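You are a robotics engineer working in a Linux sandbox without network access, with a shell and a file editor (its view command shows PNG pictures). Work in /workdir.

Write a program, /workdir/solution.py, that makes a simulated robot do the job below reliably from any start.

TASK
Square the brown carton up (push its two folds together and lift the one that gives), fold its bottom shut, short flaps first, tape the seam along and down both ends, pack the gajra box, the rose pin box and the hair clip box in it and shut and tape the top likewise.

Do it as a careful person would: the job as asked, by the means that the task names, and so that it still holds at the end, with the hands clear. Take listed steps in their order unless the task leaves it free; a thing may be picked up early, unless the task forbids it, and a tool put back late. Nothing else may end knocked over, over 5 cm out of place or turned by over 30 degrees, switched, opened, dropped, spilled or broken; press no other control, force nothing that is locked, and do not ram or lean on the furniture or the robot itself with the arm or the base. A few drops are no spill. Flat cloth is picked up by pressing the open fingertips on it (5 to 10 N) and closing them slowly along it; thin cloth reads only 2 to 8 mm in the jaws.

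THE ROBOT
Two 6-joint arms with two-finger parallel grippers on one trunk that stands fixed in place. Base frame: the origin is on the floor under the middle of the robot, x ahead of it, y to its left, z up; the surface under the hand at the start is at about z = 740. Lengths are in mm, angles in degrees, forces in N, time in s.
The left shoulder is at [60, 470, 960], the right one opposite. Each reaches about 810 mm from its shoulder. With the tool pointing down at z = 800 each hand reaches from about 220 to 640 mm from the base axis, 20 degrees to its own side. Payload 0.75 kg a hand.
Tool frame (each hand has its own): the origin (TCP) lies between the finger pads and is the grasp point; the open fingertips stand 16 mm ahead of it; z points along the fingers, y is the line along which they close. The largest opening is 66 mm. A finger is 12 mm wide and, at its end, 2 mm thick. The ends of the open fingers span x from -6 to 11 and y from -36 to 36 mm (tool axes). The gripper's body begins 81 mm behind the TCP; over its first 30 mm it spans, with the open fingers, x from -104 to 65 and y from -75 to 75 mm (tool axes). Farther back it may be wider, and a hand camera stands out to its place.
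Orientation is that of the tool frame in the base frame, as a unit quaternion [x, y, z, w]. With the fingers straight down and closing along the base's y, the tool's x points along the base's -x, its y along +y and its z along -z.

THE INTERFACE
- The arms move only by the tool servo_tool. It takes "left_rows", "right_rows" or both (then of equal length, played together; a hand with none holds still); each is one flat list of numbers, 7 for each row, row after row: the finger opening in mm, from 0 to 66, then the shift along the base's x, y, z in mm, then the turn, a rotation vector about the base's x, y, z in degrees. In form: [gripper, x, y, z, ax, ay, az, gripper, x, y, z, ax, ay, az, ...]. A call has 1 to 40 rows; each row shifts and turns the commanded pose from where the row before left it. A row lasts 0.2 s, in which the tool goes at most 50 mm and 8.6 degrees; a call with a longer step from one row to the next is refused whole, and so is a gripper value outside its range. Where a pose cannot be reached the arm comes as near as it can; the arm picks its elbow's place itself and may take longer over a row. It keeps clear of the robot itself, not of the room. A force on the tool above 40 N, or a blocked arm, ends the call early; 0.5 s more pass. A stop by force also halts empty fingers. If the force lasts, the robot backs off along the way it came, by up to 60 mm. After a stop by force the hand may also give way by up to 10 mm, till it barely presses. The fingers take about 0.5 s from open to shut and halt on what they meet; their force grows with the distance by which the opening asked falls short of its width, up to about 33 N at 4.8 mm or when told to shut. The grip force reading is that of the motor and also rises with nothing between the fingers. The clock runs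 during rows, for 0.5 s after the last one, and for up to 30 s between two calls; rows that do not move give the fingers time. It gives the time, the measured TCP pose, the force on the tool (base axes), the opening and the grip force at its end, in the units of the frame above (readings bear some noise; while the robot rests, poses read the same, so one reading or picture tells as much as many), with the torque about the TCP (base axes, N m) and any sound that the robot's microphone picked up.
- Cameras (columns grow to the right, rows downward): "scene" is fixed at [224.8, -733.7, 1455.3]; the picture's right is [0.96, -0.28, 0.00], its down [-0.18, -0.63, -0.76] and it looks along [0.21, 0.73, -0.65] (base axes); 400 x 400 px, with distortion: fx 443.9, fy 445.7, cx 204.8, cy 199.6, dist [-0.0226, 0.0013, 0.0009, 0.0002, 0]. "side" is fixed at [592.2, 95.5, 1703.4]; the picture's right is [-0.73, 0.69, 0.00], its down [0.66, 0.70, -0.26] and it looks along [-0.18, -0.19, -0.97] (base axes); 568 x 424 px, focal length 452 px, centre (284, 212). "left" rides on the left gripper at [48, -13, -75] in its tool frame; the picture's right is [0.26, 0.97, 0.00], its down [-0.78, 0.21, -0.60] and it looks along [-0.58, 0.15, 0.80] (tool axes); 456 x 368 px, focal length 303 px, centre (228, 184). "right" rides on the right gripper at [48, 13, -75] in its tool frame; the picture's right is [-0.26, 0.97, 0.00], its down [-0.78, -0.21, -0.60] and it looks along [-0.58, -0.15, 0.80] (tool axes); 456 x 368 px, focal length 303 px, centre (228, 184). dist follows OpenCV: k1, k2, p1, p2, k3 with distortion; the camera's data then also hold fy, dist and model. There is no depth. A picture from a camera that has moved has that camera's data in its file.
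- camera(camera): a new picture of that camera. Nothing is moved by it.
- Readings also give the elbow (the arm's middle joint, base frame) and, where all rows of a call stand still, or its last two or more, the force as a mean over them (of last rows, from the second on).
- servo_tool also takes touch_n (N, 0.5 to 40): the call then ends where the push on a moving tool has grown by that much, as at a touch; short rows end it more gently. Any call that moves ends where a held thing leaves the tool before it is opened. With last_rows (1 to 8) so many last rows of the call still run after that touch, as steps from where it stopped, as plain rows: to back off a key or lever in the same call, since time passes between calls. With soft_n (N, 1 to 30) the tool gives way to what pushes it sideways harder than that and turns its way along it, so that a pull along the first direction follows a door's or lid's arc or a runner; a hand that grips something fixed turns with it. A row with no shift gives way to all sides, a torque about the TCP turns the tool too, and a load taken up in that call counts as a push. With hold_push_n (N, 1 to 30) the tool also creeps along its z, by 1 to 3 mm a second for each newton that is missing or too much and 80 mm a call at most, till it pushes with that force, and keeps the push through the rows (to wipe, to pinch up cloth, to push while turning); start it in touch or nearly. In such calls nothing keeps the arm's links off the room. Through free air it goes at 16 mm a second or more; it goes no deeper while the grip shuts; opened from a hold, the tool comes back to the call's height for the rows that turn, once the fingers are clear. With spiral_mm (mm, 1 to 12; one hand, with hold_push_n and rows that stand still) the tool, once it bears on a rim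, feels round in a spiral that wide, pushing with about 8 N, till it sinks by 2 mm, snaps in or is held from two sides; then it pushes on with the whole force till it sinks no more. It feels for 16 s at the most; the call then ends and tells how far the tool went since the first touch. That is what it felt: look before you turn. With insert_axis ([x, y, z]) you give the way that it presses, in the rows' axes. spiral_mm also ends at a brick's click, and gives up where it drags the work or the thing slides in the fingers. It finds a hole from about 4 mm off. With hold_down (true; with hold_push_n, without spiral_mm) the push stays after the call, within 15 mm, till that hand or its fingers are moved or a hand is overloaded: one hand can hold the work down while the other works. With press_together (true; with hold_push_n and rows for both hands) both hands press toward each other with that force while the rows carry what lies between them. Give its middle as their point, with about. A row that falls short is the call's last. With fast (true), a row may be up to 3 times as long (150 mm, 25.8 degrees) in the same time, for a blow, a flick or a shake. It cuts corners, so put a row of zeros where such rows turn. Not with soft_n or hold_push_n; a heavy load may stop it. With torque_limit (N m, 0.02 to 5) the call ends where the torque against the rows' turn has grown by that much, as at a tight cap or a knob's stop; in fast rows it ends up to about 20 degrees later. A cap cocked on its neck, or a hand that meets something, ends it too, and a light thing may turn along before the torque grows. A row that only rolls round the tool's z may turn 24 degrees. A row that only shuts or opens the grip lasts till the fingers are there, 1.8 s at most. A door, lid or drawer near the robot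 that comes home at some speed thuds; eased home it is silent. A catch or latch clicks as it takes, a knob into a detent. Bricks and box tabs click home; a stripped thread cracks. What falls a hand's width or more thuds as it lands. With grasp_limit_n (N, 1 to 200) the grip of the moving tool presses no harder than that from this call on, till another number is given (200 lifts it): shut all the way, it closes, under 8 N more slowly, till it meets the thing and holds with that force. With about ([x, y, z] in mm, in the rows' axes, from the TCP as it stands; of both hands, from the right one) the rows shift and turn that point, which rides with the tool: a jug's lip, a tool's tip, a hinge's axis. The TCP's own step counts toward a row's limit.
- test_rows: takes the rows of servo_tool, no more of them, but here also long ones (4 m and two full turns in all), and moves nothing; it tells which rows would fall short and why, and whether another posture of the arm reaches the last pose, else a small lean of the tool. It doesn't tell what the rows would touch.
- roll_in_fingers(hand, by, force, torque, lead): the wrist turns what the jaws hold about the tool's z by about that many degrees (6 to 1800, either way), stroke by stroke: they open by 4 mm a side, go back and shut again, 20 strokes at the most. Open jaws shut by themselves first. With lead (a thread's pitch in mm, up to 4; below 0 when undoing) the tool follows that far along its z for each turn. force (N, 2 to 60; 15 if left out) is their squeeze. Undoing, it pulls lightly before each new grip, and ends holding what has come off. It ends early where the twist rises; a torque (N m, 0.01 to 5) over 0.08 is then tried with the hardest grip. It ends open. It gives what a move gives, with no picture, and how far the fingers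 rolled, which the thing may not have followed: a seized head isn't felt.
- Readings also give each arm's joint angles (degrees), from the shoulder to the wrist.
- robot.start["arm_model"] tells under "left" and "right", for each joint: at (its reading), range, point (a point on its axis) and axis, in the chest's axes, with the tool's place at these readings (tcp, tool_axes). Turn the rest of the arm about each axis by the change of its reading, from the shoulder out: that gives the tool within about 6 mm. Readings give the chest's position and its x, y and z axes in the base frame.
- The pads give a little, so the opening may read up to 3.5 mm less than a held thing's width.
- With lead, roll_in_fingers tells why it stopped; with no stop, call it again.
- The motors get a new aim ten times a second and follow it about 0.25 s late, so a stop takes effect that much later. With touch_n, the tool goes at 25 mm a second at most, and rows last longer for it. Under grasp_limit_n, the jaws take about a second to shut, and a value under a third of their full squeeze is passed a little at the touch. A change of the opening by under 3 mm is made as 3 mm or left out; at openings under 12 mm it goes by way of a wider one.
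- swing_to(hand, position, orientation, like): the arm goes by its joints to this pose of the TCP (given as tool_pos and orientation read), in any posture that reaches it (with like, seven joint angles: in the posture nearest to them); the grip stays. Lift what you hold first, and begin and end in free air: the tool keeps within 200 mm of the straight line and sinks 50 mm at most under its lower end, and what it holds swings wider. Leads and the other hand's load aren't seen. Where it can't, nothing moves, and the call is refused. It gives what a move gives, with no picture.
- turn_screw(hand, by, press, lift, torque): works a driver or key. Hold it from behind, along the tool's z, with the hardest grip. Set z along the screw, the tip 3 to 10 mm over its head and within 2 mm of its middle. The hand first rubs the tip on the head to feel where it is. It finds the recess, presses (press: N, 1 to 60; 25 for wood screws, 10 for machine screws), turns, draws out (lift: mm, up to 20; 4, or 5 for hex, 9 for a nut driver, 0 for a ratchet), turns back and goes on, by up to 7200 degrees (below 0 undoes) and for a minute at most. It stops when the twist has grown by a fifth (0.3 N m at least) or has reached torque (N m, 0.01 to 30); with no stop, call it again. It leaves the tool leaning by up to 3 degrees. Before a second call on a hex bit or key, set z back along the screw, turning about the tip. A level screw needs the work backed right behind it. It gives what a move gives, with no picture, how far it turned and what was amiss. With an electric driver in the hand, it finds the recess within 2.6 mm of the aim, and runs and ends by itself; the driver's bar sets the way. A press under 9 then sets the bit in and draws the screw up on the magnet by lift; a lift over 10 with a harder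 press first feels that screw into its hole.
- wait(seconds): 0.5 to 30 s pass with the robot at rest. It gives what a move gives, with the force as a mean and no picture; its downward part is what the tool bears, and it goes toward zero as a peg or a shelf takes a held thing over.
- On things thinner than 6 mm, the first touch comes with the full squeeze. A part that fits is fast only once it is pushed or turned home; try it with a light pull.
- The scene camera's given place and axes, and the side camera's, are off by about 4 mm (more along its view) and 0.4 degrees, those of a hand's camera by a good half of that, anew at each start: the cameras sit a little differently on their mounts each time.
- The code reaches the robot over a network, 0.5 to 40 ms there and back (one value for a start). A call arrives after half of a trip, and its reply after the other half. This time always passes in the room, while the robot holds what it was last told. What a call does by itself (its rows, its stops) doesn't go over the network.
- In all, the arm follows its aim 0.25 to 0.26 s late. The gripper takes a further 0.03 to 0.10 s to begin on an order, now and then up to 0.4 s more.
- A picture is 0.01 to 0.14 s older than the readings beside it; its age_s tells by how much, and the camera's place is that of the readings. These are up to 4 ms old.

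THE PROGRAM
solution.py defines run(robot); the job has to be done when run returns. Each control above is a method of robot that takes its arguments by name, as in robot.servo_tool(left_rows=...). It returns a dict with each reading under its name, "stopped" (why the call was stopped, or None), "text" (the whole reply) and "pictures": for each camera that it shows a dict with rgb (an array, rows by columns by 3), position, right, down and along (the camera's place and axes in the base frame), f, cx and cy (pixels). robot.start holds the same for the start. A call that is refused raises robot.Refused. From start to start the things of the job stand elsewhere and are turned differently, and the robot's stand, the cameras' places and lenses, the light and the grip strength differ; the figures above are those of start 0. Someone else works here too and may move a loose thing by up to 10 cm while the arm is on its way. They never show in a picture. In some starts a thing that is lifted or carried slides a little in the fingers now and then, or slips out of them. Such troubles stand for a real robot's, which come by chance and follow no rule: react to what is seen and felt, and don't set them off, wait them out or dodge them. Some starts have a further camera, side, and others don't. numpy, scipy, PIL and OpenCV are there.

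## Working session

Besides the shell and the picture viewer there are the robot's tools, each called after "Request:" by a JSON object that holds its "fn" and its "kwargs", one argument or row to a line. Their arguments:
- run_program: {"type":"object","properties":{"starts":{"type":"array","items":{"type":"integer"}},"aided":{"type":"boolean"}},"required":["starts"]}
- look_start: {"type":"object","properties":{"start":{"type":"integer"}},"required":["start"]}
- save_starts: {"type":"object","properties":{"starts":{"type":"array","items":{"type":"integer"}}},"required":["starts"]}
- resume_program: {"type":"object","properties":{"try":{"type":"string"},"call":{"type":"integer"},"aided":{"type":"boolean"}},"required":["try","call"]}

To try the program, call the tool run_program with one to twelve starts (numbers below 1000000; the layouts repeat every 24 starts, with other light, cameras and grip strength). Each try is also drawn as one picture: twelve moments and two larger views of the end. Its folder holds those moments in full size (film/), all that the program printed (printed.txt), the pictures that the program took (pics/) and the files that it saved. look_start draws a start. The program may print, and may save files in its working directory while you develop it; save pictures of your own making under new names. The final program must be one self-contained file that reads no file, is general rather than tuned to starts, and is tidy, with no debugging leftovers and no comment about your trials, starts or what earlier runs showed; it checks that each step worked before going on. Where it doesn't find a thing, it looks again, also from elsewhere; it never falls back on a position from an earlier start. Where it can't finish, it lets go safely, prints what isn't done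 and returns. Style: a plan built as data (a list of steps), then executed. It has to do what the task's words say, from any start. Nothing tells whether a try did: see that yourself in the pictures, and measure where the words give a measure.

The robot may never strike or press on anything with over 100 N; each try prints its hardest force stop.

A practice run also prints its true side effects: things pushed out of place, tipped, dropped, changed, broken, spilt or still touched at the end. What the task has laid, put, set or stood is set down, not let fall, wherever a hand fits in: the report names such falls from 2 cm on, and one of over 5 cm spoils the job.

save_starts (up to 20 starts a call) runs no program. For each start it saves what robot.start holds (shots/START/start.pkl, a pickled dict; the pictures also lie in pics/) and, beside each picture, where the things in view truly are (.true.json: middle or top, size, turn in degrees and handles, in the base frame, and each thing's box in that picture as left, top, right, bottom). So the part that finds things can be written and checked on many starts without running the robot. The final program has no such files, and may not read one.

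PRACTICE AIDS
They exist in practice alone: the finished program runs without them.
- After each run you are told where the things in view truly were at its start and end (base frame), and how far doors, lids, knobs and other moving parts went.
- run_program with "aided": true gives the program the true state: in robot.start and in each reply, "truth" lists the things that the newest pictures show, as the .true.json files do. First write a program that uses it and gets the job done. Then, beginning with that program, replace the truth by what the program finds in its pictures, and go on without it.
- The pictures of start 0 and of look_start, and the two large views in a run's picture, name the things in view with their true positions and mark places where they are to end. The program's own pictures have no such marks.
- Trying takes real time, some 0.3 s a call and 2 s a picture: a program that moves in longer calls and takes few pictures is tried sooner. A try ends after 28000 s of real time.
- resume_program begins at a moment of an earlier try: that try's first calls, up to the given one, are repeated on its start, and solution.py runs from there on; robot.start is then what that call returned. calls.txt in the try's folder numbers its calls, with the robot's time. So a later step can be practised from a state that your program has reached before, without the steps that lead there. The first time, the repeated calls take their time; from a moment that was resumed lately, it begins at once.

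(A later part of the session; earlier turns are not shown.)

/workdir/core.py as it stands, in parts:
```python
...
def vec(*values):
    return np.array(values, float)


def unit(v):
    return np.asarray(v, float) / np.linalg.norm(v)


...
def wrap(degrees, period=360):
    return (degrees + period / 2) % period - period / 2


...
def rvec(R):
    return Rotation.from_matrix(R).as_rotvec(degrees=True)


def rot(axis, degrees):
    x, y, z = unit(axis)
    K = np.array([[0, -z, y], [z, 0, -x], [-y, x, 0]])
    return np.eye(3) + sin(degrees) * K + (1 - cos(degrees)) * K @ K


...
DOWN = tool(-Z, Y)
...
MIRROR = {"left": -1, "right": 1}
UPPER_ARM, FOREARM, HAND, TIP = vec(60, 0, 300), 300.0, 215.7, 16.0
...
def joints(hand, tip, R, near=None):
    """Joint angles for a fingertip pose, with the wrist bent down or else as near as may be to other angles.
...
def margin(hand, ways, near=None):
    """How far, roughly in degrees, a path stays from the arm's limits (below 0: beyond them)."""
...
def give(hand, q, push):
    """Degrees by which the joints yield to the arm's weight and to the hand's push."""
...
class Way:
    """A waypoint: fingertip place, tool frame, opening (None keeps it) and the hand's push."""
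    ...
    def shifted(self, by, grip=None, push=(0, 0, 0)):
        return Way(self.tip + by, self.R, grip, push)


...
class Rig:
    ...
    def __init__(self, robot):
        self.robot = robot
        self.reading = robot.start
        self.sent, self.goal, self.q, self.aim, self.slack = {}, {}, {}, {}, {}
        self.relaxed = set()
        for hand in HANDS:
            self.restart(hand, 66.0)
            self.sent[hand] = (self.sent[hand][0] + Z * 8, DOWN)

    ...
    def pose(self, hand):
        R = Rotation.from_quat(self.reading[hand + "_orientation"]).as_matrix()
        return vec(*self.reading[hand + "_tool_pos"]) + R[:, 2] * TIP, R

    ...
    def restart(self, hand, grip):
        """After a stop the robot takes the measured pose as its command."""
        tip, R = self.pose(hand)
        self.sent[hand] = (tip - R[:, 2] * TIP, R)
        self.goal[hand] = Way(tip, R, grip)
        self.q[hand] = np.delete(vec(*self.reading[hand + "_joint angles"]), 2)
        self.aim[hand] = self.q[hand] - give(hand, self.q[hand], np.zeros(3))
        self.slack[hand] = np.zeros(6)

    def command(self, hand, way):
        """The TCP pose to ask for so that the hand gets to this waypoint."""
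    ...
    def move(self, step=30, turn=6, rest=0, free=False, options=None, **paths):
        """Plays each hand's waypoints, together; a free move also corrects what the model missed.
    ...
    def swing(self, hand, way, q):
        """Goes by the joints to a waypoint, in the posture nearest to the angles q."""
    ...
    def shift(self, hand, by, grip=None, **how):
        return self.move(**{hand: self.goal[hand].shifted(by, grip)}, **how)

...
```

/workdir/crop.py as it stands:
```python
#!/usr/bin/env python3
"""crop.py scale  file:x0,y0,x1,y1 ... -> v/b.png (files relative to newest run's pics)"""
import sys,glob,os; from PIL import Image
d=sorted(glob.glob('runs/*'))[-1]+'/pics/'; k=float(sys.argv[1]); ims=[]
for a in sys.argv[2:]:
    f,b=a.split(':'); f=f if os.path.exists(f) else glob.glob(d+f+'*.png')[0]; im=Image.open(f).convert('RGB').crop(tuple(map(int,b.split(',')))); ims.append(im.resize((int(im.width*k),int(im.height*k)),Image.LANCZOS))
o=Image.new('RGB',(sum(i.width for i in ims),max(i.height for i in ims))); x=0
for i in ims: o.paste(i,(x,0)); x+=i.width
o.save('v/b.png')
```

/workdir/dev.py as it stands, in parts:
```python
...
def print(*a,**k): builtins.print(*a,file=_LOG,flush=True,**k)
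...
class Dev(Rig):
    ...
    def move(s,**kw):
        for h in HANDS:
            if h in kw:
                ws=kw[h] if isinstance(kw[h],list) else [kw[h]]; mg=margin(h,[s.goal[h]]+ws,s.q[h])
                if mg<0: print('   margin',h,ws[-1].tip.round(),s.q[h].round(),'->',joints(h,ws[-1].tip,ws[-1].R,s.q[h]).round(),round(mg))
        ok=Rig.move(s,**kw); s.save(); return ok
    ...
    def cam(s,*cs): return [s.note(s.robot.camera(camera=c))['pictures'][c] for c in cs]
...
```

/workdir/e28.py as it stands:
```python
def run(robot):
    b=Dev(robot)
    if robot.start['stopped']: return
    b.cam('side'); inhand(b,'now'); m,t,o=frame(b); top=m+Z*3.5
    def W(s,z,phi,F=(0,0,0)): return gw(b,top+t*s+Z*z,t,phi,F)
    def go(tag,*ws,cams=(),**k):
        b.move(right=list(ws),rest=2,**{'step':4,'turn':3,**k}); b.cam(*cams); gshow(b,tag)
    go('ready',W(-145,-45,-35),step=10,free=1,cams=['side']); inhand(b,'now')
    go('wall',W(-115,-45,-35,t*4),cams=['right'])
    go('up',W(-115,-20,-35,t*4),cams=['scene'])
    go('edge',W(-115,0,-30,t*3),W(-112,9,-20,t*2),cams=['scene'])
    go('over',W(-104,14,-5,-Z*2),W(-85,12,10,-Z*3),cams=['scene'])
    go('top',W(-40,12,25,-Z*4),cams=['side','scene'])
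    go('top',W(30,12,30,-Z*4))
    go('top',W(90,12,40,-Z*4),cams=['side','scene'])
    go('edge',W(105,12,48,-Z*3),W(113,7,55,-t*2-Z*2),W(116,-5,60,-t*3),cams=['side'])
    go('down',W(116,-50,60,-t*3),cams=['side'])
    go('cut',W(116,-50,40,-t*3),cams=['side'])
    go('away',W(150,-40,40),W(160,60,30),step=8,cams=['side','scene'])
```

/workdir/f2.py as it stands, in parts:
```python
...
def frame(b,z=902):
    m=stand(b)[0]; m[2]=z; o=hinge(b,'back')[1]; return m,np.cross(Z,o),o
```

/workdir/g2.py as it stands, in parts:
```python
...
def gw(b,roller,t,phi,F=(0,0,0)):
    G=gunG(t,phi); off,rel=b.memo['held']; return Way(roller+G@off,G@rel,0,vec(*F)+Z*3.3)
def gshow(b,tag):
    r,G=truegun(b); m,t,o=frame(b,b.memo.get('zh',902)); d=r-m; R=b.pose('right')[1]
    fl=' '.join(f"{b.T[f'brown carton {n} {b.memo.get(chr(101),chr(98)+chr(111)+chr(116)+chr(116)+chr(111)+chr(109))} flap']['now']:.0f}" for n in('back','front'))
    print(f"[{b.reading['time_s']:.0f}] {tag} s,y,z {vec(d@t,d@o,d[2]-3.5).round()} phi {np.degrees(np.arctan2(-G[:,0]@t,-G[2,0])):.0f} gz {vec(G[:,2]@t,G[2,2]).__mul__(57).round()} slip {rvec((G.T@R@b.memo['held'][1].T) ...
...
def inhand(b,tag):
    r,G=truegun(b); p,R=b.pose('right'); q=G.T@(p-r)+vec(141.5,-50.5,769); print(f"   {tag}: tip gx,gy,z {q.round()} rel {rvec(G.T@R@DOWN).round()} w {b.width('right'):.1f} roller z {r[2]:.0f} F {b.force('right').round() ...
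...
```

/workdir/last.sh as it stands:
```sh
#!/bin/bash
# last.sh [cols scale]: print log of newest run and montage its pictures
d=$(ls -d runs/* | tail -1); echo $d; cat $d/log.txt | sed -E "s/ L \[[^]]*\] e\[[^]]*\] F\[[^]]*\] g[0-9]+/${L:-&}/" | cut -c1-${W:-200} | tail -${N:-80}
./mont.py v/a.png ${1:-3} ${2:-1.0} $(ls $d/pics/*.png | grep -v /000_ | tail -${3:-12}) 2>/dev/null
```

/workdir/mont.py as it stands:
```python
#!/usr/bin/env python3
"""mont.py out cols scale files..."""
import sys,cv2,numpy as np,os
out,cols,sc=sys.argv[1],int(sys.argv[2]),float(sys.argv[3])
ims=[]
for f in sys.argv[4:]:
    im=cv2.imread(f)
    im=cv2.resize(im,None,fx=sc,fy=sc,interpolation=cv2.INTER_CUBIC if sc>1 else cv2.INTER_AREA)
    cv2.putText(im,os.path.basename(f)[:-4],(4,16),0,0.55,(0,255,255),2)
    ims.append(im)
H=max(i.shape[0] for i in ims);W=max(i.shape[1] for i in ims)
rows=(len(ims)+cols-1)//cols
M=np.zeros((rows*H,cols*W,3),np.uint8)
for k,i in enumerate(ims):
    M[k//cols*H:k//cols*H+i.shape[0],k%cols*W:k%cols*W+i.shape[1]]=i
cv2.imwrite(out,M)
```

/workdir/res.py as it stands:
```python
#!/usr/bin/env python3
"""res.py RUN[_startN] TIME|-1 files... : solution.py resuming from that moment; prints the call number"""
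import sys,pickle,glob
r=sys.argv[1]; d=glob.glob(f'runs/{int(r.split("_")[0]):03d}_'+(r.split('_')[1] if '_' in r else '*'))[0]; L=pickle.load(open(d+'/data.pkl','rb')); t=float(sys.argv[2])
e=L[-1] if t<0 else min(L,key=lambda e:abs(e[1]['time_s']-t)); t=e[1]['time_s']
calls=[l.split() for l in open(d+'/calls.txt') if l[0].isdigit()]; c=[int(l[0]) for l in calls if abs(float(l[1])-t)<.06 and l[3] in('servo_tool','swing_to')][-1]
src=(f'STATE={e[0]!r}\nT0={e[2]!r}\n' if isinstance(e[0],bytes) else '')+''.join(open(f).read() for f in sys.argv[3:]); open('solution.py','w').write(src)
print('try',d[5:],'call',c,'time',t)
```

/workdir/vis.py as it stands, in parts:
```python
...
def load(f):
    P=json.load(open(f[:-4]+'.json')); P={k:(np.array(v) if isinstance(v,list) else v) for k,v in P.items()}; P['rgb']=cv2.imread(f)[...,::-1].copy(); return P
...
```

```bash
cd /workdir && sed "s/; inhand(b,'now')$//" e28.py > /tmp/e.py; python3 res.py 55 -1 core.py dev.py f2.py g2.py /tmp/e.py; sed -i "s/if mg<0:/if mg<99:/" solution.py; python3 dry.py 55
```

```text
try 055_start12 call 203 time 484.7
   margin right [642. -62. 999.] [ 29.  26.  67.  80.  44. -82.] -> [ 19.  60.  36.  85.  63. -56.] 2
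   margin right [613. -57. 999.] [ 19.  60.  36.  85.  63. -56.] -> [ 21.  51.  53.  89.  61. -65.] 2
   margin right [ 613.  -57. 1024.] [ 21.  51.  53.  89.  61. -65.] -> [ 21.  50.  51.  88.  61. -61.] 14
   margin right [ 569.  -49. 1087.] [ 21.  50.  51.  88.  61. -61.] -> [ 24.  36.  64.  87.  56. -75.] 14
   margin right [ 443.  -27. 1122.] [ 24.  36.  64.  87.  56. -75.] -> [  35.   12.   96.  100.   42. -117.] 28
   margin right [ 347.  -11. 1117.] [  35.   12.   96.  100.   42. -117.] -> [  48.    1.  112.  119.   32. -150.] 20
   margin right [ 261.    4. 1112.] [  48.    1.  112.  119.   32. -150.] -> [  62.   -5.  121.  148.   24. -179.] -8
   margin right [ 169.   20. 1099.] [  62.   -5.  121.  148.   24. -179.] -> [  80.   -6.  126.  195.   26. -231.] -60
   margin right [  88.   34. 1039.] [  80.   -6.  126.  195.   26. -231.] -> [  97.    5.  129.  214.   47. -262.] -91
   margin right [ 88.  34. 994.] [  97.    5.  129.  214.   47. -262.] -> [  97.   12.  131.  210.   55. -255.] -91
   margin right [ 143.   25. 1037.] [  97.   12.  131.  210.   55. -255.] -> [  85.    2.  131.  198.   40. -231.] -84
   margin right [ 133.   27. 1160.] [  85.    2.  131.  198.   40. -231.] -> [  87.  -11.  117.  229.   17. -255.] -84
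dry ok 27 calls
```

```bash
cd /workdir && python3 - <<'E'
e=open('e28.py').read()
e=e.replace("    go('ready'","    g=b.goal['right']; b.swing('right',g.shifted(Z*30+t*40,0,Z*3.3),wrap(b.q['right']*vec(1,1,1,1,-1,1)+vec(0,0,0,180,0,180))); b.cam('side'); inhand(b,'now')\n    go('ready'")
open('e28.py','w').write(e)
E
sed "s/; inhand(b,'now')$//" e28.py > /tmp/e.py; python3 res.py 55 -1 core.py dev.py f2.py g2.py /tmp/e.py; sed -i "s/if mg<0:/if mg<10:/" solution.py; python3 dry.py 55;  python3 res.py 55 -1 core.py dev.py f2.py g2.py e28.py
```

```text
try 055_start12 call 203 time 484.7
   margin right [642. -62. 999.] [  32.   18.   73. -103.  -41.  100.] -> [ 19.  60.  36. -95. -63. 124.] 2
   margin right [613. -57. 999.] [ 19.  60.  36. -95. -63. 124.] -> [ 21.  51.  53. -91. -61. 115.] 2
   margin right [ 133.   27. 1160.] [ 85.   2. 131.  18. -40. -51.] -> [ 87. -11. 117.  49. -17. -75.] 5
dry ok 31 calls
try 055_start12 call 203 time 484.7
```

Request:
{"fn": "resume_program", "kwargs": {
  "try": "055_start12",
  "call": 203,
  "aided": true
}}

```text
start 12: the program ran to its end; ended at 554 s after 31 calls; force stops 0; side effects: carton back bottom is still touched; tape gun is still touched; picture: runs/056_start12/film.png
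truly, at the start (base frame, mm): brown carton middle [443.0, -66.0, 742.0], turned -90.0 degrees; gajra box middle [363.0, 180.0, 758.0], turned 73.0 degrees; brown carton inside top [403.0, -66.0, 813.0], turned -90.0 degrees; rose pin box middle [469.0, 170.0, 755.0], turned 72.0 degrees; hair clip box middle [594.0, 182.0, 757.0], turned -57.0 degrees; brown carton back bottom flap middle [362.0, -206.0, 751.0], turned to 0.0 degrees (shut 90.0, open 0.0); brown carton front bottom flap middle [362.0, -66.0, 742.0], turned to 0.0 degrees (shut 90.0, open 0.0); brown carton left bottom flap middle [366.0, -36.0, 748.0], turned to 0.0 degrees (shut 90.0, open 0.0); brown carton back wall middle [443.0, -206.0, 751.0], turned to 178.0 degrees (shut 90.0, open 0.0); brown carton left wall middle [443.0, -36.0, 748.0], turned to 2.0 degrees (shut 90.0, open 0.0); brown carton back top flap middle [524.0, -206.0, 751.0], turned to 0.0 degrees (shut 90.0, open 0.0); brown carton front top flap middle [524.0, -66.0, 742.0], turned to 0.0 degrees (shut 90.0, open 0.0); brown carton left top flap middle [520.0, -36.0, 748.0], turned to 0.0 degrees (shut 90.0, open 0.0); red tape gun middle [462.0, -437.0, 769.0], turned 2.0 degrees
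truly, at the end (base frame, mm): gajra box middle [363.0, 180.0, 758.0], turned 73.0 degrees; brown carton inside top [344.0, -31.0, 896.0], turned -10.0 degrees; rose pin box middle [469.0, 170.0, 755.0], turned 72.0 degrees; hair clip box middle [594.0, 182.0, 757.0], turned -57.0 degrees; brown carton back bottom flap middle [356.0, 3.0, 902.0], turned to 90.0 degrees (shut 90.0, open 0.0); brown carton back wall middle [362.0, 39.0, 856.0], turned to 92.4 degrees (shut 90.0, open 0.0); red tape gun middle [148.0, 10.0, 1136.0], turned 6.0 degrees; brown carton left bottom flap middle [282.0, -21.0, 898.0], turned to 89.7 degrees (shut 90.0, open 0.0); brown carton right bottom flap middle [413.0, -42.0, 898.0], turned to 89.7 degrees (shut 90.0, open 0.0); brown carton front bottom flap middle [338.0, -67.0, 903.0], turned to 89.1 degrees (shut 90.0, open 0.0); brown carton left wall middle [247.0, -14.0, 856.0], turned to 87.6 degrees (shut 90.0, open 0.0); brown carton right wall middle [447.0, -49.0, 856.0], turned to 87.6 degrees (shut 90.0, open 0.0); brown carton back top flap middle [362.0, 38.0, 775.0], turned to 0.5 degrees (shut 90.0, open 0.0); brown carton left top flap middle [246.0, -14.0, 779.0], turned to -1.2 degrees (shut 90.0, open 0.0); carton leaflet middle [742.0, -136.0, 873.0], turned -90.0 degrees
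truly, parts that move: brown carton back bottom flap turns from 90 (shut) to 0 (open) degrees: 0 at the start, 0 to 90 on the way, 90 at the end; brown carton front bottom flap turns from 90 (shut) to 0 (open) degrees: 0 at the start, 0 to 89.3 on the way, 89.1 at the end; brown carton left bottom flap turns from 90 (shut) to 0 (open) degrees: 0 at the start, 0 to 89.7 on the way, 89.7 at the end; brown carton back wall turns from 90 (shut) to 0 (open) degrees: 178 at the start, 92.4 to 178 on the way, 92.4 at the end; brown carton left wall turns from 90 (shut) to 0 (open) degrees: 2 at the start, 2 to 87.6 on the way, 87.6 at the end; brown carton back top flap turns from 90 (shut) to 0 (open) degrees: 0 at the start, 0 to 0.6 on the way, 0.5 at the end; brown carton front top flap turns from 90 (shut) to 0 (open) degrees: 0 at the start, 0 to 0 on the way, 0 at the end; brown carton left top flap turns from 90 (shut) to 0 (open) degrees: 0 at the start, -1.2 to 0 on the way, -1.2 at the end
```

```bash
cd /workdir && ./last.sh 4 0.85 12
```

```text
runs/056_start12
   now: tip gx,gy,z [-58.  -6. 748.] rel [-11.  -4. 177.] w 19.4 roller z 958 F [-4. -3. -5.]
   now: tip gx,gy,z [-55. -19. 748.] rel [-13.   1. 177.] w 19.4 roller z 983 F [ 6.  2. -4.]
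[497] ready s,y,z [-150.    3.  -43.] phi -36 gz [-1. -2.] slip [-1.  0. -1.] F [-6. -2. -4.] FL [-1.  1. 24.] flaps 90 89 m [347. -32.] 170 
   now: tip gx,gy,z [-56. -25. 748.] rel [-13.  -1. 178.] w 19.1 roller z 862 F [-6. -2. -4.]
   STOPPED stopped in row 7 (right hand): the arm was blocked; the commanded pose is now the measured one
[498] wall s,y,z [-115.   -9. -117.] phi -39 gz [-2.  3.] slip [-1. -1.  1.] F [-5. -1. -4.] FL [-0.  0.  1.] flaps 90 89 m [347. -32.] 170 
[505] up s,y,z [-117.   24.  -14.] phi -33 gz [ 2. -5.] slip [1. 5. 1.] F [ 4. -1. -6.] FL [-1.  1. 17.] flaps 90 89 m [347. -32.] 170 
[510] edge s,y,z [-111.   25.   26.] phi -19 gz [-1. -6.] slip [-0.  4.  1.] F [ 6.  3. -4.] FL [-1.  1. 17.] flaps 90 89 m [347. -32.] 170 
[518] over s,y,z [-85.  12.  20.] phi 11 gz [-3. -3.] slip [-1.  3.  1.] F [ 4.  2. -3.] FL [-1.  1. 17.] flaps 90 89 m [347. -32.] 170 
[524] top s,y,z [-40.   9.  21.] phi 26 gz [-7. -1.] slip [-4.  4.  1.] F [ 3.  3. -4.] FL [-1.  1. 17.] flaps 90 89 m [347. -32.] 170 
[529] top s,y,z [32. 10. 23.] phi 31 gz [-8. -0.] slip [-5.  4.  1.] F [ 2.  3. -4.] FL [-1.  1. 17.] flaps 90 89 m [347. -32.] 170 
[535] top s,y,z [102.  12.  22.] phi 41 gz [-11.   1.] slip [-6.  6.  1.] F [ 1.  1. -3.] FL [-1.  1. 17.] flaps 90 89 m [347. -32.] 170 
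[541] edge s,y,z [121.  21.  15.] phi 60 gz [-11.   1.] slip [-5.  9.  0.] F [ 0.  0. -3.] FL [-1.  1. 17.] flaps 90 89 m [347. -32.] 170 
[545] down s,y,z [125.  22. -33.] phi 59 gz [-11.   1.] slip [-5.  9. -1.] F [-0.  0. -2.] FL [-1.  1. 17.] flaps 90 89 m [347. -32.] 170 
[549] cut s,y,z [124.  14. -38.] phi 39 gz [-9. -1.] slip [-6.  7. -1.] F [-1.  0. -7.] FL [-1.  1. 17.] flaps 90 89 m [347. -32.] 170 
[554] away s,y,z [176.  21.  83.] phi 30 gz [-10.  -3.] slip [-5.  7. -1.] F [-1.  0. -6.] FL [-1.  1. 17.] flaps 90 89 m [347. -32.] 170 
```

View /workdir/v/a.png

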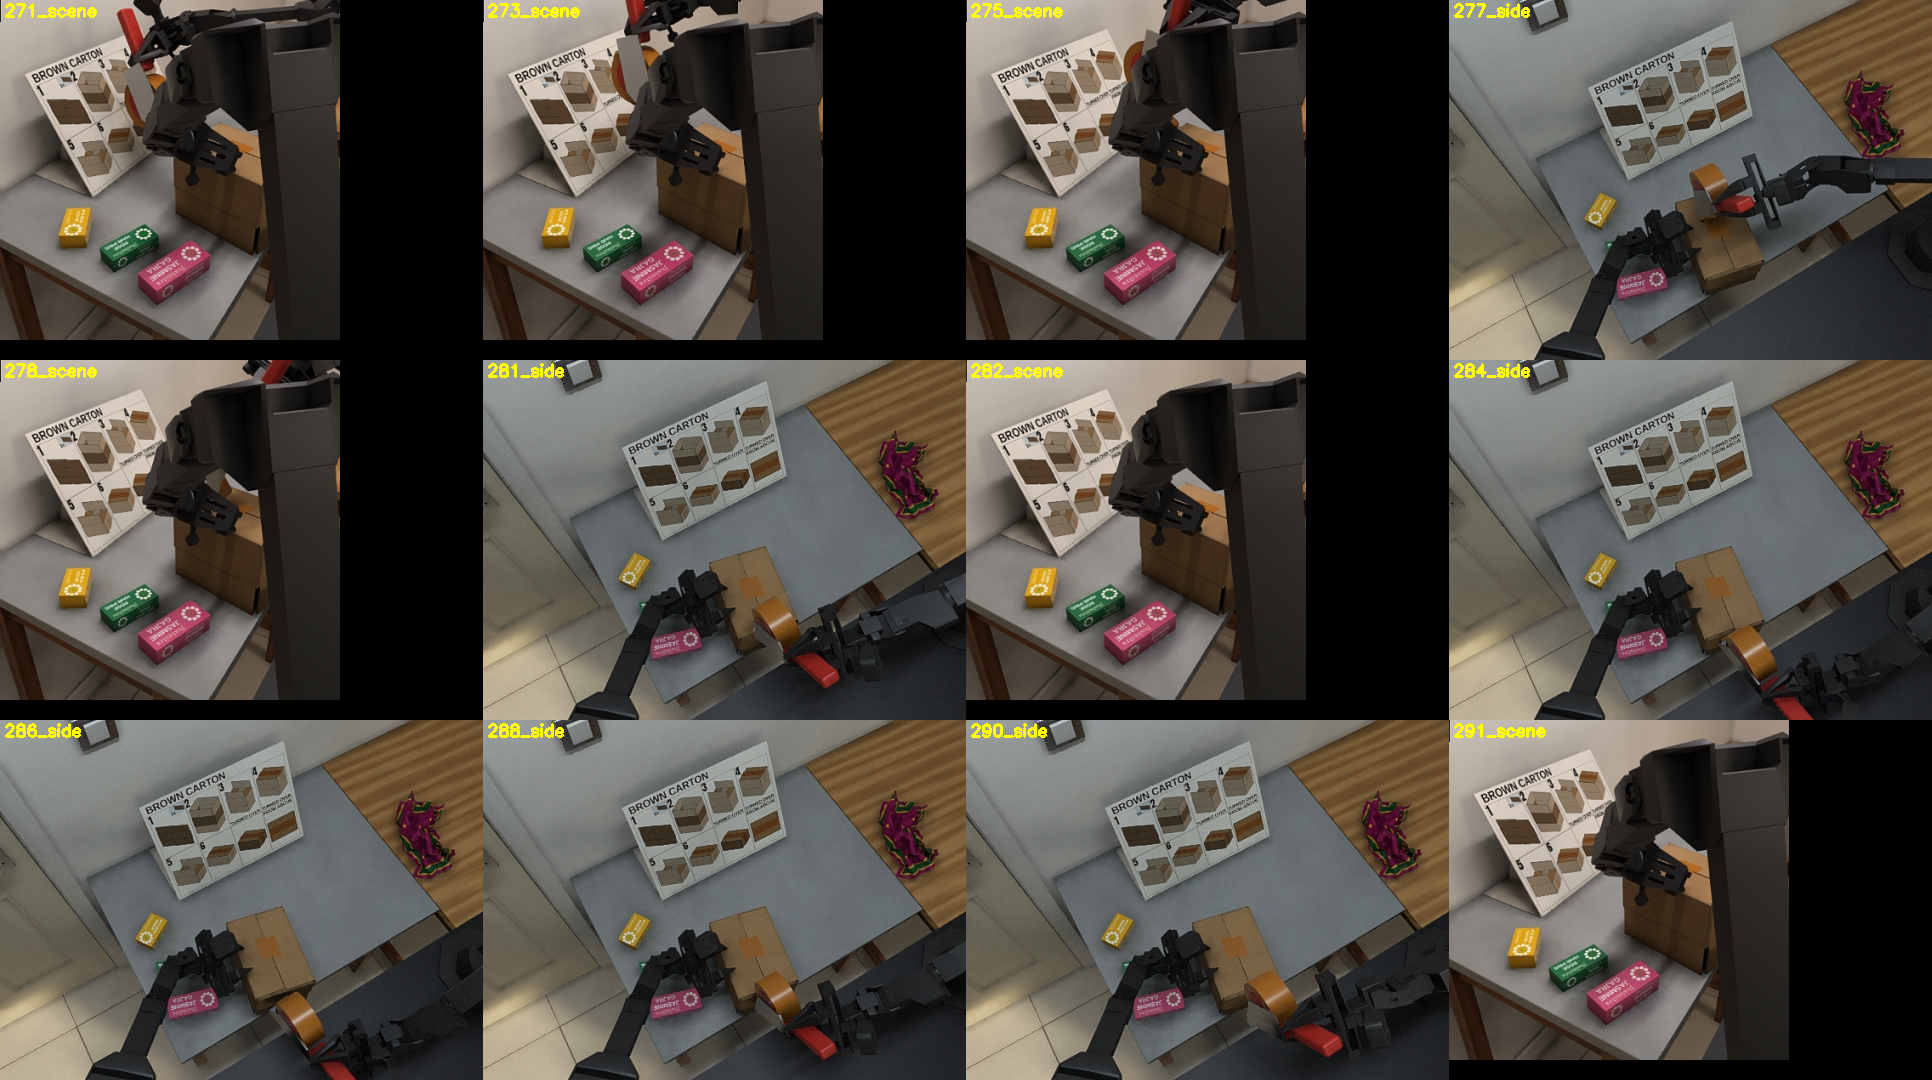

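```bash
cd /workdir && cat > jl.py <<'E'
import sys,pickle,glob,numpy as np
np.set_printoptions(precision=1,suppress=True,linewidth=200)
exec(open('core.py').read())
d=glob.glob(f'runs/{int(sys.argv[1]):03d}_*')[0]; L=pickle.load(open(d+'/data.pkl','rb')); h=sys.argv[2]
t0,t1=(float(sys.argv[3]),float(sys.argv[4])) if len(sys.argv)>3 else (0,1e9)
for st,r,T in L:
    if not t0<=r['time_s']<=t1: continue
    st=pickle.loads(st); q=np.delete(r[h+'_joint angles'],2); g=st['goal'][h]; qg=joints(h,g[0],g[1],q)
    R=Rotation.from_quat(r[h+'_orientation']).as_matrix(); tip=np.array(r[h+'_tool_pos'])+R[:,2]*16
    print(r['time_s'],q,'dq',q-qg,'e',tip-g[0],rvec(R@g[1].T),r.get('stopped') and 'STOP')
E
python3 jl.py 56 right; ./mont.py v/a.png 3 0.9 runs/056*/pics/26[3-9]*.png
```

```text
491.0 [  32.    19.2   72.8 -101.8  -41.3  100.7] dq [0.2 0.8 0.1 0.8 0.1 0.2] e [ 0.1  3.8 -6.9] [0.3 1.4 0.1] None
496.6 [ 19.4  59.9  35.7 -93.6 -65.7 123.8] dq [-0.2  0.2 -0.9  0.4 -0.2  0.3] e [ 1.3 -1.   5.9] [ 0.8 -0.2  0. ] None
498.3 [ 21.3  59.4  49.7 -92.3 -63.  115.8] dq [-0.   0.2 -0.3 -0.1 -0.1  0. ] e [0. 0. 0.] [0. 0. 0.] STOP
504.9 [ 22.1  48.1  50.9 -92.  -62.8 119.1] dq [ 0.6  1.1 -3.6  0.4 -0.6  1.2] e [-0.5  8.5 13.9] [ 1.5 -0.8  1. ] None
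509.8 [ 25.3  34.7  61.9 -93.3 -58.6 107.3] dq [ 0.7  1.5 -5.5 -0.2 -1.6  2.8] e [-1.8 11.2 23. ] [ 2.1 -0.8  1.8] None
517.6 [ 36.1  11.8  93.9 -85.3 -43.   67.2] dq [-0.3  1.1 -4.1 -3.9 -1.4  4.4] e [ 3.8  5.  13.2] [ 0.  -0.2  1.6] None
523.5 [ 48.2   0.9 110.  -70.2 -31.2  38.6] dq [-1.2  0.5 -4.  -9.6 -0.7  9. ] e [ 4.4  3.3 14. ] [-0.6 -0.3  1.8] None
528.9 [ 62.6  -5.1 118.5 -44.  -20.6  11. ] dq [ -1.5   0.1  -3.7 -14.1   2.   13. ] e [ 5.   4.6 14.4] [-0.8 -0.3  1.7] None
534.7 [ 80.8  -6.6 123.9  13.5 -20.1 -51.7] dq [-1.8 -1.4 -2.7 -5.8  6.4  3.4] e [ 1.3  3.  13.2] [-1.8 -0.6  2.2] None
541.2 [ 95.    2.3 127.6  35.7 -40.7 -85.8] dq [-3.5 -4.5 -1.6 -0.5  7.3 -3. ] e [17.7  0.4 27.2] [-0.9 -0.2  0.3] None
544.6 [ 95.5   9.6 130.   31.  -49.3 -79. ] dq [-3.  -4.7 -0.9 -1.2  6.3 -2.7] e [15.4  1.5 25.3] [-0.8 -0.7  0.1] None
549.1 [ 84.5   0.3 129.6  18.2 -34.6 -53. ] dq [-3.2 -2.9 -1.7 -3.1  5.5  0.7] e [16.1 -0.7 19.2] [-0.6 -0.3  0.3] None
554.3 [ 87.6 -10.5 113.5  60.9 -12.  -88.8] dq [-1.9 -0.3 -4.2  6.   5.3 -8.3] e [ 2.9  5.5 23.8] [-0.  -1.1  1.8] None
```

View /workdir/v/a.png

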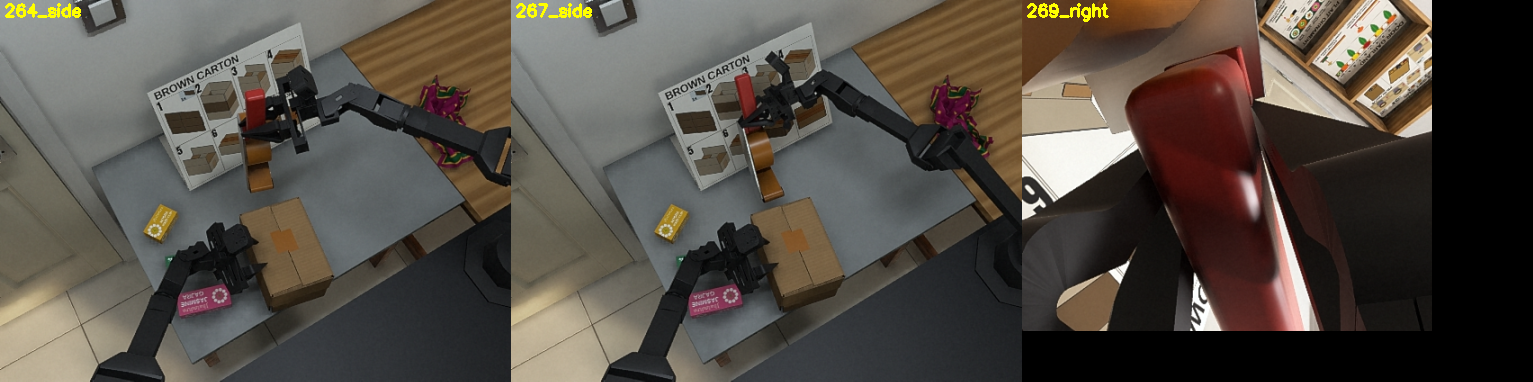

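```bash
cd /workdir
python3 - <<'E'
s=open('core.py').read()
s=s.replace('''        tip, R = self.pose(hand)
        self.sent[hand] = (tip - R[:, 2] * TIP, R)
        self.goal[hand] = Way(tip, R, grip)
        self.q[hand] = np.delete(vec(*self.reading[hand + "_joint angles"]), 2)
        self.aim[hand] = self.q[hand] - give(hand, self.q[hand], np.zeros(3))
        self.slack[hand] = np.zeros(6)
''','''        self.goal[hand] = Way(*self.pose(hand), grip)
        q = self.q[hand] = joints(hand, *self.pose(hand), np.delete(vec(*self.reading[hand + "_joint angles"]), 2))
        self.aim[hand], self.slack[hand] = q - give(hand, q, np.zeros(3)), np.zeros(6)
        self.sent[hand] = self.command(hand, self.goal[hand])
''').replace('self.sent[hand] = (self.sent[hand][0] + Z * 8, DOWN)','self.sent[hand] = (vec(*self.reading[hand + "_tool_pos"]) + Z * 8, DOWN)')
open('core.py','w').write(s)
E
cat > e28.py <<'E'
def run(robot):
    b=Dev(robot)
    if robot.start['stopped']: return
    b.cam('side'); inhand(b,'now'); m,t,o=frame(b); top=m+Z*3.5
    def W(s,z,phi,F=(0,0,0)): return gw(b,top+t*s+Z*z,t,phi,F)
    def go(tag,*ws,cams=(),**k):
        ok=b.move(right=list(ws),rest=2,**{'step':4,'turn':3,**k}); b.cam(*cams); gshow(b,tag)
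        if not ok: raise Trouble
    g=b.goal['right']; b.swing('right',g.shifted(Z*30+t*40,0,Z*3.3),wrap(b.q['right']*vec(1,1,1,1,-1,1)+vec(0,0,0,180,0,180))); b.cam('side'); inhand(b,'now')
    go('ready',W(-132,20,-20),W(-132,-40,-25),step=10,free=1,cams=['side']); inhand(b,'now')
    go('wall',W(-115,-45,-27,t*4),cams=['side'])
    go('up',W(-115,-20,-27,t*4),cams=['side'])
    go('edge',W(-115,0,-25,t*3),W(-112,9,-20,t*2),cams=['side'])
    go('over',W(-104,14,-5,-Z*2),W(-85,11,10,-Z*3),cams=['side'])
    go('top',W(-40,11,25,-Z*4),cams=['side'])
    go('top',W(30,11,30,-Z*4),cams=['side'])
    go('top',W(85,11,40,-Z*4),cams=['side'])
    go('edge',W(100,11,48,-Z*3),W(110,7,55,-t*2-Z*2),W(113,-5,60,-t*3),cams=['side'])
    go('down',W(113,-50,60,-t*3),cams=['side'])
    go('cut',W(113,-50,40,-t*3),cams=['side'])
    go('away',W(150,-40,40),W(160,60,40),step=8,cams=['side','scene'])
E
sed "s/; inhand(b,'now')$//" e28.py > /tmp/e.py; python3 res.py 55 -1 core.py dev.py f2.py g2.py /tmp/e.py; sed -i "s/if mg<0:/if mg<20:/" solution.py; python3 dry.py 55;  python3 res.py 55 -1 core.py dev.py f2.py g2.py e28.py
```

```text
try 055_start12 call 203 time 484.7
   margin right [ 603.  -55. 1028.] [  32.   18.   73. -103.  -41.  100.] -> [ 22.  46.  57. -91. -59. 107.] 18
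   margin right [ 592.  -53. 1018.] [ 22.  46.  57. -91. -59. 107.] -> [ 22.  45.  62. -89. -58. 105.] 19
   margin right [ 347.  -11. 1116.] [ 35.  12.  96. -80. -42.  63.] -> [ 48.   1. 112. -60. -32.  30.] 20
   margin right [ 261.    4. 1111.] [ 48.   1. 112. -60. -32.  30.] -> [ 62.  -5. 121. -32. -24.   1.] 12
   margin right [ 174.   19. 1098.] [ 62.  -5. 121. -32. -24.   1.] -> [ 79.  -6. 126.  13. -26. -49.] 11
   margin right [  91.   34. 1039.] [ 79.  -6. 126.  13. -26. -49.] -> [ 96.   5. 129.  33. -47. -81.] 14
   margin right [ 91.  34. 994.] [ 96.   5. 129.  33. -47. -81.] -> [ 96.  12. 131.  29. -55. -75.] 19
   margin right [ 146.   24. 1037.] [ 96.  12. 131.  29. -55. -75.] -> [ 85.   2. 131.  18. -40. -51.] 18
   margin right [ 100.   32. 1147.] [ 85.   2. 131.  18. -40. -51.] -> [ 94.  -9. 119.  54. -25. -88.] 13
dry ok 30 calls
try 055_start12 call 203 time 484.7
```

Request:
{"fn": "resume_program", "kwargs": {
  "try": "055_start12",
  "call": 203,
  "aided": true
}}

```text
start 12: the program ran to its end; ended at 547 s after 30 calls; force stops 0; side effects: carton back bottom is still touched; tape gun is still touched; picture: runs/057_start12/film.png
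truly, at the start (base frame, mm): brown carton middle [443.0, -66.0, 742.0], turned -90.0 degrees; gajra box middle [363.0, 180.0, 758.0], turned 73.0 degrees; brown carton inside top [403.0, -66.0, 813.0], turned -90.0 degrees; rose pin box middle [469.0, 170.0, 755.0], turned 72.0 degrees; hair clip box middle [594.0, 182.0, 757.0], turned -57.0 degrees; brown carton back bottom flap middle [362.0, -206.0, 751.0], turned to 0.0 degrees (shut 90.0, open 0.0); brown carton front bottom flap middle [362.0, -66.0, 742.0], turned to 0.0 degrees (shut 90.0, open 0.0); brown carton left bottom flap middle [366.0, -36.0, 748.0], turned to 0.0 degrees (shut 90.0, open 0.0); brown carton back wall middle [443.0, -206.0, 751.0], turned to 178.0 degrees (shut 90.0, open 0.0); brown carton left wall middle [443.0, -36.0, 748.0], turned to 2.0 degrees (shut 90.0, open 0.0); brown carton back top flap middle [524.0, -206.0, 751.0], turned to 0.0 degrees (shut 90.0, open 0.0); brown carton front top flap middle [524.0, -66.0, 742.0], turned to 0.0 degrees (shut 90.0, open 0.0); brown carton left top flap middle [520.0, -36.0, 748.0], turned to 0.0 degrees (shut 90.0, open 0.0); red tape gun middle [462.0, -437.0, 769.0], turned 2.0 degrees
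truly, at the end (base frame, mm): brown carton middle [332.0, -98.0, 856.0], turned -10.0 degrees; gajra box middle [363.0, 180.0, 758.0], turned 73.0 degrees; brown carton inside top [345.0, -28.0, 896.0], turned -10.0 degrees; rose pin box middle [469.0, 170.0, 755.0], turned 72.0 degrees; hair clip box middle [594.0, 182.0, 757.0], turned -57.0 degrees; brown carton back bottom flap middle [357.0, 7.0, 902.0], turned to 90.0 degrees (shut 90.0, open 0.0); brown carton back wall middle [363.0, 42.0, 856.0], turned to 92.4 degrees (shut 90.0, open 0.0); red tape gun middle [116.0, 11.0, 1104.0], turned -3.0 degrees; brown carton left bottom flap middle [282.0, -18.0, 898.0], turned to 89.7 degrees (shut 90.0, open 0.0); brown carton right bottom flap middle [413.0, -38.0, 898.0], turned to 89.7 degrees (shut 90.0, open 0.0); brown carton front bottom flap middle [339.0, -63.0, 902.0], turned to 89.4 degrees (shut 90.0, open 0.0); brown carton left wall middle [247.0, -10.0, 856.0], turned to 87.6 degrees (shut 90.0, open 0.0); brown carton back top flap middle [363.0, 40.0, 775.0], turned to 3.4 degrees (shut 90.0, open 0.0); brown carton left top flap middle [247.0, -10.0, 779.0], turned to -1.2 degrees (shut 90.0, open 0.0); brown carton right top flap middle [448.0, -46.0, 779.0], turned to -0.4 degrees (shut 90.0, open 0.0); carton leaflet middle [742.0, -136.0, 873.0], turned -90.0 degrees
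truly, parts that move: brown carton back bottom flap turns from 90 (shut) to 0 (open) degrees: 0 at the start, 0 to 90 on the way, 90 at the end; brown carton front bottom flap turns from 90 (shut) to 0 (open) degrees: 0 at the start, 0 to 89.5 on the way, 89.4 at the end; brown carton left bottom flap turns from 90 (shut) to 0 (open) degrees: 0 at the start, 0 to 89.7 on the way, 89.7 at the end; brown carton back wall turns from 90 (shut) to 0 (open) degrees: 178 at the start, 92.4 to 178 on the way, 92.4 at the end; brown carton left wall turns from 90 (shut) to 0 (open) degrees: 2 at the start, 2 to 87.6 on the way, 87.6 at the end; brown carton back top flap turns from 90 (shut) to 0 (open) degrees: 0 at the start, 0 to 3.6 on the way, 3.4 at the end; brown carton front top flap turns from 90 (shut) to 0 (open) degrees: 0 at the start, 0 to 0 on the way, 0 at the end; brown carton left top flap turns from 90 (shut) to 0 (open) degrees: 0 at the start, -1.2 to 0 on the way, -1.2 at the end
```

```bash
cd /workdir && ./last.sh 4 0.85 12 ; ./crop.py 2 $(for f in $(ls $(ls -d runs/* | tail -1)/pics/*side.png | tail -10); do echo $f:230,150,430,400; done)
```

```text
runs/057_start12
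   now: tip gx,gy,z [-58.  -6. 748.] rel [-11.  -4. 177.] w 19.4 roller z 958 F [-4. -3. -5.]
   now: tip gx,gy,z [-55. -19. 746.] rel [-16.  -2. 177.] w 19.1 roller z 984 F [ 6.  2. -4.]
[496] ready s,y,z [-131.    1.  -42.] phi -26 gz [-1. -2.] slip [-1.  1. -0.] F [-5. -1. -4.] FL [-1.  1. 24.] flaps 90 89 m [347. -32.] 170 
   now: tip gx,gy,z [-57. -23. 745.] rel [-18.  -4. 177.] w 18.8 roller z 864 F [-5. -1. -4.]
[498] wall s,y,z [-115.    8.  -53.] phi -25 gz [1. 0.] slip [2. 1. 1.] F [ 9.  2. -5.] FL [-1.  2. 24.] flaps 90 89 m [347. -32.] 170 
[500] up s,y,z [-117.   11.  -33.] phi -24 gz [1. 0.] slip [2. 1. 2.] F [ 4. -0. -6.] FL [-1.  1. 24.] flaps 90 89 m [347. -32.] 170 
[504] edge s,y,z [-110.    8.    3.] phi -19 gz [1. 0.] slip [2. 1. 1.] F [ 6.  3. -3.] FL [-1.  2. 23.] flaps 90 89 m [347. -32.] 170 
   HEARD rip
[512] over s,y,z [-110.  -14.    2.] phi 14 gz [0. 2.] slip [-2.  0.  2.] F [ 8.  1. -2.] FL [-1.  1. 24.] flaps 90 89 m [347. -32.] 170 
   HEARD rip, rip, rip
[517] top s,y,z [-41.  -9.  11.] phi 28 gz [-3.  2.] slip [-3. -0.  2.] F [3. 2. 1.] FL [-1.  2. 24.] flaps 90 90 m [347. -28.] 170 
   HEARD rip, rip, rip
[523] top s,y,z [31. -8. 10.] phi 33 gz [-4.  3.] slip [-5.  0.  2.] F [2. 3. 0.] FL [-1.  1. 24.] flaps 90 90 m [347. -28.] 170 
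   HEARD rip, rip, rip, rip
[528] top s,y,z [97.  0. 10.] phi 42 gz [-6.  2.] slip [-5.  3.  1.] F [1. 0. 1.] FL [-1.  1. 23.] flaps 90 90 m [347. -28.] 170 
[535] edge s,y,z [125.   4. -15.] phi 58 gz [-4.  1.] slip [-4.  5. -1.] F [ 0.  0. -2.] FL [-1.  1. 24.] flaps 90 90 m [347. -28.] 170 
[538] down s,y,z [128.   2. -62.] phi 58 gz [-4.  2.] slip [-5.  5. -2.] F [-0.  0. -2.] FL [-1.  1. 24.] flaps 90 90 m [347. -28.] 170 
[542] cut s,y,z [124.  -6. -61.] phi 39 gz [-4.  2.] slip [-5.  3. -1.] F [-1.  1. -7.] FL [-1.  2. 24.] flaps 90 90 m [347. -28.] 170 
   HEARD snap
[547] away s,y,z [184.   5.  57.] phi 39 gz [-6. -0.] slip [-4.  4. -1.] F [ 0.  1. -6.] FL [-1.  1. 23.] flaps 90 89 m [347. -28.] 170 
```

View /workdir/v/b.png

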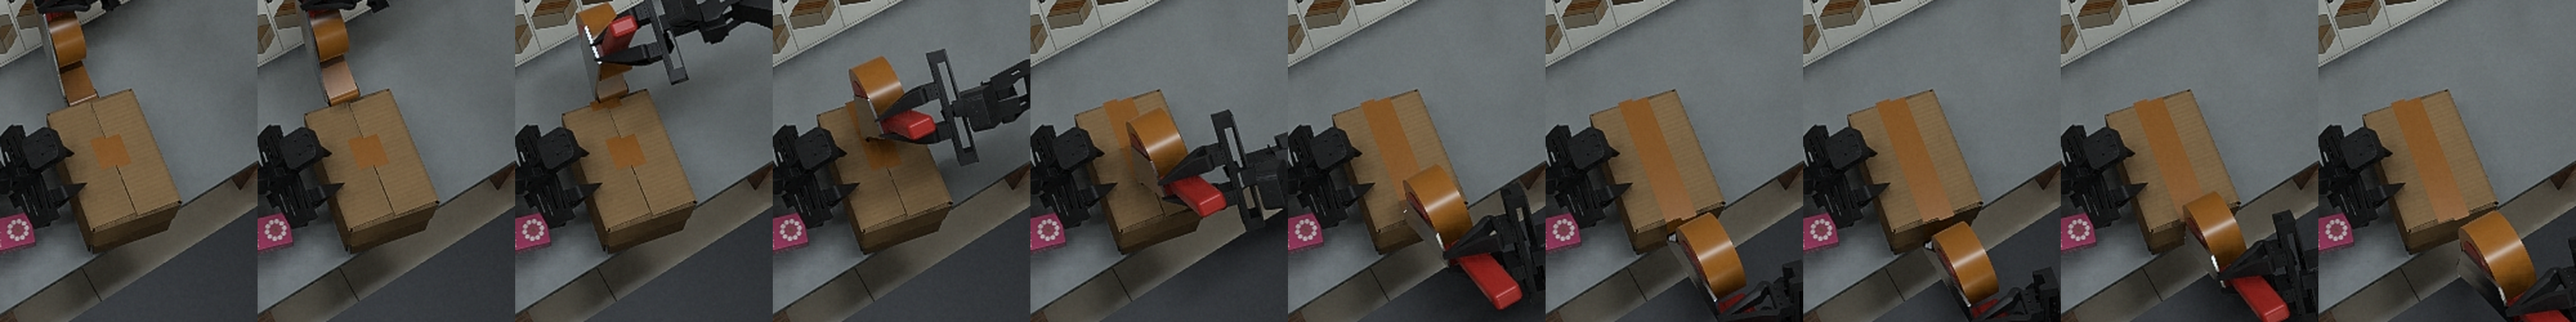

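```bash
cd /workdir
cat > e29.py <<'E'
def lookat(b,h,target,pos,tag=''):
    """point the hand camera"""
    al=vec(-.58,.15*(1 if h=='left' else -1),.8); d=unit(target-pos); best=None
    for roll in range(0,360,10):
        R=rot(d,roll)@rot(np.cross(al,d),np.degrees(np.arccos(unit(al)@d))); w=Way(pos-R@vec(48,13*MIRROR[h],-91),R,66); mg=margin(h,[w])
        sc=min(mg,15)-np.abs(joints(h,w.tip,w.R)-b.q[h]).sum()/50-100*(w.tip[2]<770)
        if best is None or sc>best[0]: best=(sc,w)
    return best[1]
def run(robot):
    b=Dev(robot)
    if robot.start['stopped']: return
    m,t,o=frame(b); top=m+Z*3.5
    b.shift('right',vec(60,-200,40),step=15)
    g=b.goal['left']; b.move(left=[g.shifted(Z*50+o*30),g.shifted(Z*110+o*60)],step=15,rest=1); b.cam('side','scene')
    w=lookat(b,'left',top+t*100-Z*20,top+t*210+o*110+Z*120); b.swing('left',w,joints('left',w.tip,w.R)); b.cam('left')
    w=g.shifted(Z*140+o*90); b.swing('left',w,joints('left',w.tip,w.R))
    w=lookat(b,'left',top-t*100-Z*20,top-t*200+o*130+Z*110); b.swing('left',w,joints('left',w.tip,w.R)); b.cam('left')
E
python3 res.py 57 -1 core.py dev.py f2.py g2.py e29.py; python3 dry.py 57
```

```text
try 057_start12 call 231 time 547.1
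dry ok 10 calls
```

Request:
{"fn": "resume_program", "kwargs": {
  "try": "057_start12",
  "call": 231,
  "aided": true
}}

```text
start 12: the program ran to its end; ended at 561 s after 10 calls; force stops 0; side effects: tape gun is still touched; picture: runs/058_start12/film.png
truly, at the start (base frame, mm): brown carton middle [443.0, -66.0, 742.0], turned -90.0 degrees; gajra box middle [363.0, 180.0, 758.0], turned 73.0 degrees; brown carton inside top [403.0, -66.0, 813.0], turned -90.0 degrees; rose pin box middle [469.0, 170.0, 755.0], turned 72.0 degrees; hair clip box middle [594.0, 182.0, 757.0], turned -57.0 degrees; brown carton back bottom flap middle [362.0, -206.0, 751.0], turned to 0.0 degrees (shut 90.0, open 0.0); brown carton front bottom flap middle [362.0, -66.0, 742.0], turned to 0.0 degrees (shut 90.0, open 0.0); brown carton left bottom flap middle [366.0, -36.0, 748.0], turned to 0.0 degrees (shut 90.0, open 0.0); brown carton back wall middle [443.0, -206.0, 751.0], turned to 178.0 degrees (shut 90.0, open 0.0); brown carton left wall middle [443.0, -36.0, 748.0], turned to 2.0 degrees (shut 90.0, open 0.0); brown carton back top flap middle [524.0, -206.0, 751.0], turned to 0.0 degrees (shut 90.0, open 0.0); brown carton front top flap middle [524.0, -66.0, 742.0], turned to 0.0 degrees (shut 90.0, open 0.0); brown carton left top flap middle [520.0, -36.0, 748.0], turned to 0.0 degrees (shut 90.0, open 0.0); red tape gun middle [462.0, -437.0, 769.0], turned 2.0 degrees
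truly, at the end (base frame, mm): brown carton middle [332.0, -101.0, 856.0], turned -10.0 degrees; gajra box middle [363.0, 180.0, 758.0], turned 73.0 degrees; brown carton inside top [344.0, -30.0, 896.0], turned -10.0 degrees; rose pin box middle [469.0, 170.0, 755.0], turned 72.0 degrees; hair clip box middle [594.0, 182.0, 757.0], turned -57.0 degrees; red tape gun middle [185.0, -190.0, 1150.0], turned -9.0 degrees; brown carton right bottom flap middle [413.0, -41.0, 898.0], turned to 89.7 degrees (shut 90.0, open 0.0); brown carton right wall middle [448.0, -48.0, 856.0], turned to 87.6 degrees (shut 90.0, open 0.0); brown carton back bottom flap middle [356.0, 4.0, 902.0], turned to 90.0 degrees (shut 90.0, open 0.0); brown carton back wall middle [362.0, 40.0, 856.0], turned to 92.4 degrees (shut 90.0, open 0.0); brown carton front bottom flap middle [338.0, -66.0, 903.0], turned to 89.3 degrees (shut 90.0, open 0.0); brown carton right top flap middle [448.0, -49.0, 779.0], turned to -0.4 degrees (shut 90.0, open 0.0); brown carton back top flap middle [362.0, 39.0, 775.0], turned to 0.3 degrees (shut 90.0, open 0.0); brown carton left bottom flap middle [282.0, -20.0, 898.0], turned to 89.7 degrees (shut 90.0, open 0.0); brown carton left wall middle [247.0, -13.0, 856.0], turned to 87.6 degrees (shut 90.0, open 0.0); carton leaflet middle [742.0, -136.0, 873.0], turned -90.0 degrees
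truly, parts that move: brown carton back bottom flap turns from 90 (shut) to 0 (open) degrees: 0 at the start, 0 to 90.1 on the way, 90 at the end; brown carton front bottom flap turns from 90 (shut) to 0 (open) degrees: 0 at the start, 0 to 89.4 on the way, 89.3 at the end; brown carton left bottom flap turns from 90 (shut) to 0 (open) degrees: 0 at the start, 0 to 89.7 on the way, 89.7 at the end; brown carton back wall turns from 90 (shut) to 0 (open) degrees: 178 at the start, 92.4 to 178 on the way, 92.4 at the end; brown carton left wall turns from 90 (shut) to 0 (open) degrees: 2 at the start, 2 to 87.6 on the way, 87.6 at the end; brown carton back top flap turns from 90 (shut) to 0 (open) degrees: 0 at the start, 0 to 2 on the way, 0.3 at the end; brown carton front top flap turns from 90 (shut) to 0 (open) degrees: 0 at the start, 0 to 0 on the way, 0 at the end; brown carton left top flap turns from 90 (shut) to 0 (open) degrees: 0 at the start, -1.2 to 0 on the way, -1.2 at the end
```

```bash
cd /workdir && ./last.sh 4 1.1 4
```

```text
runs/058_start12
   HEARD snap
```

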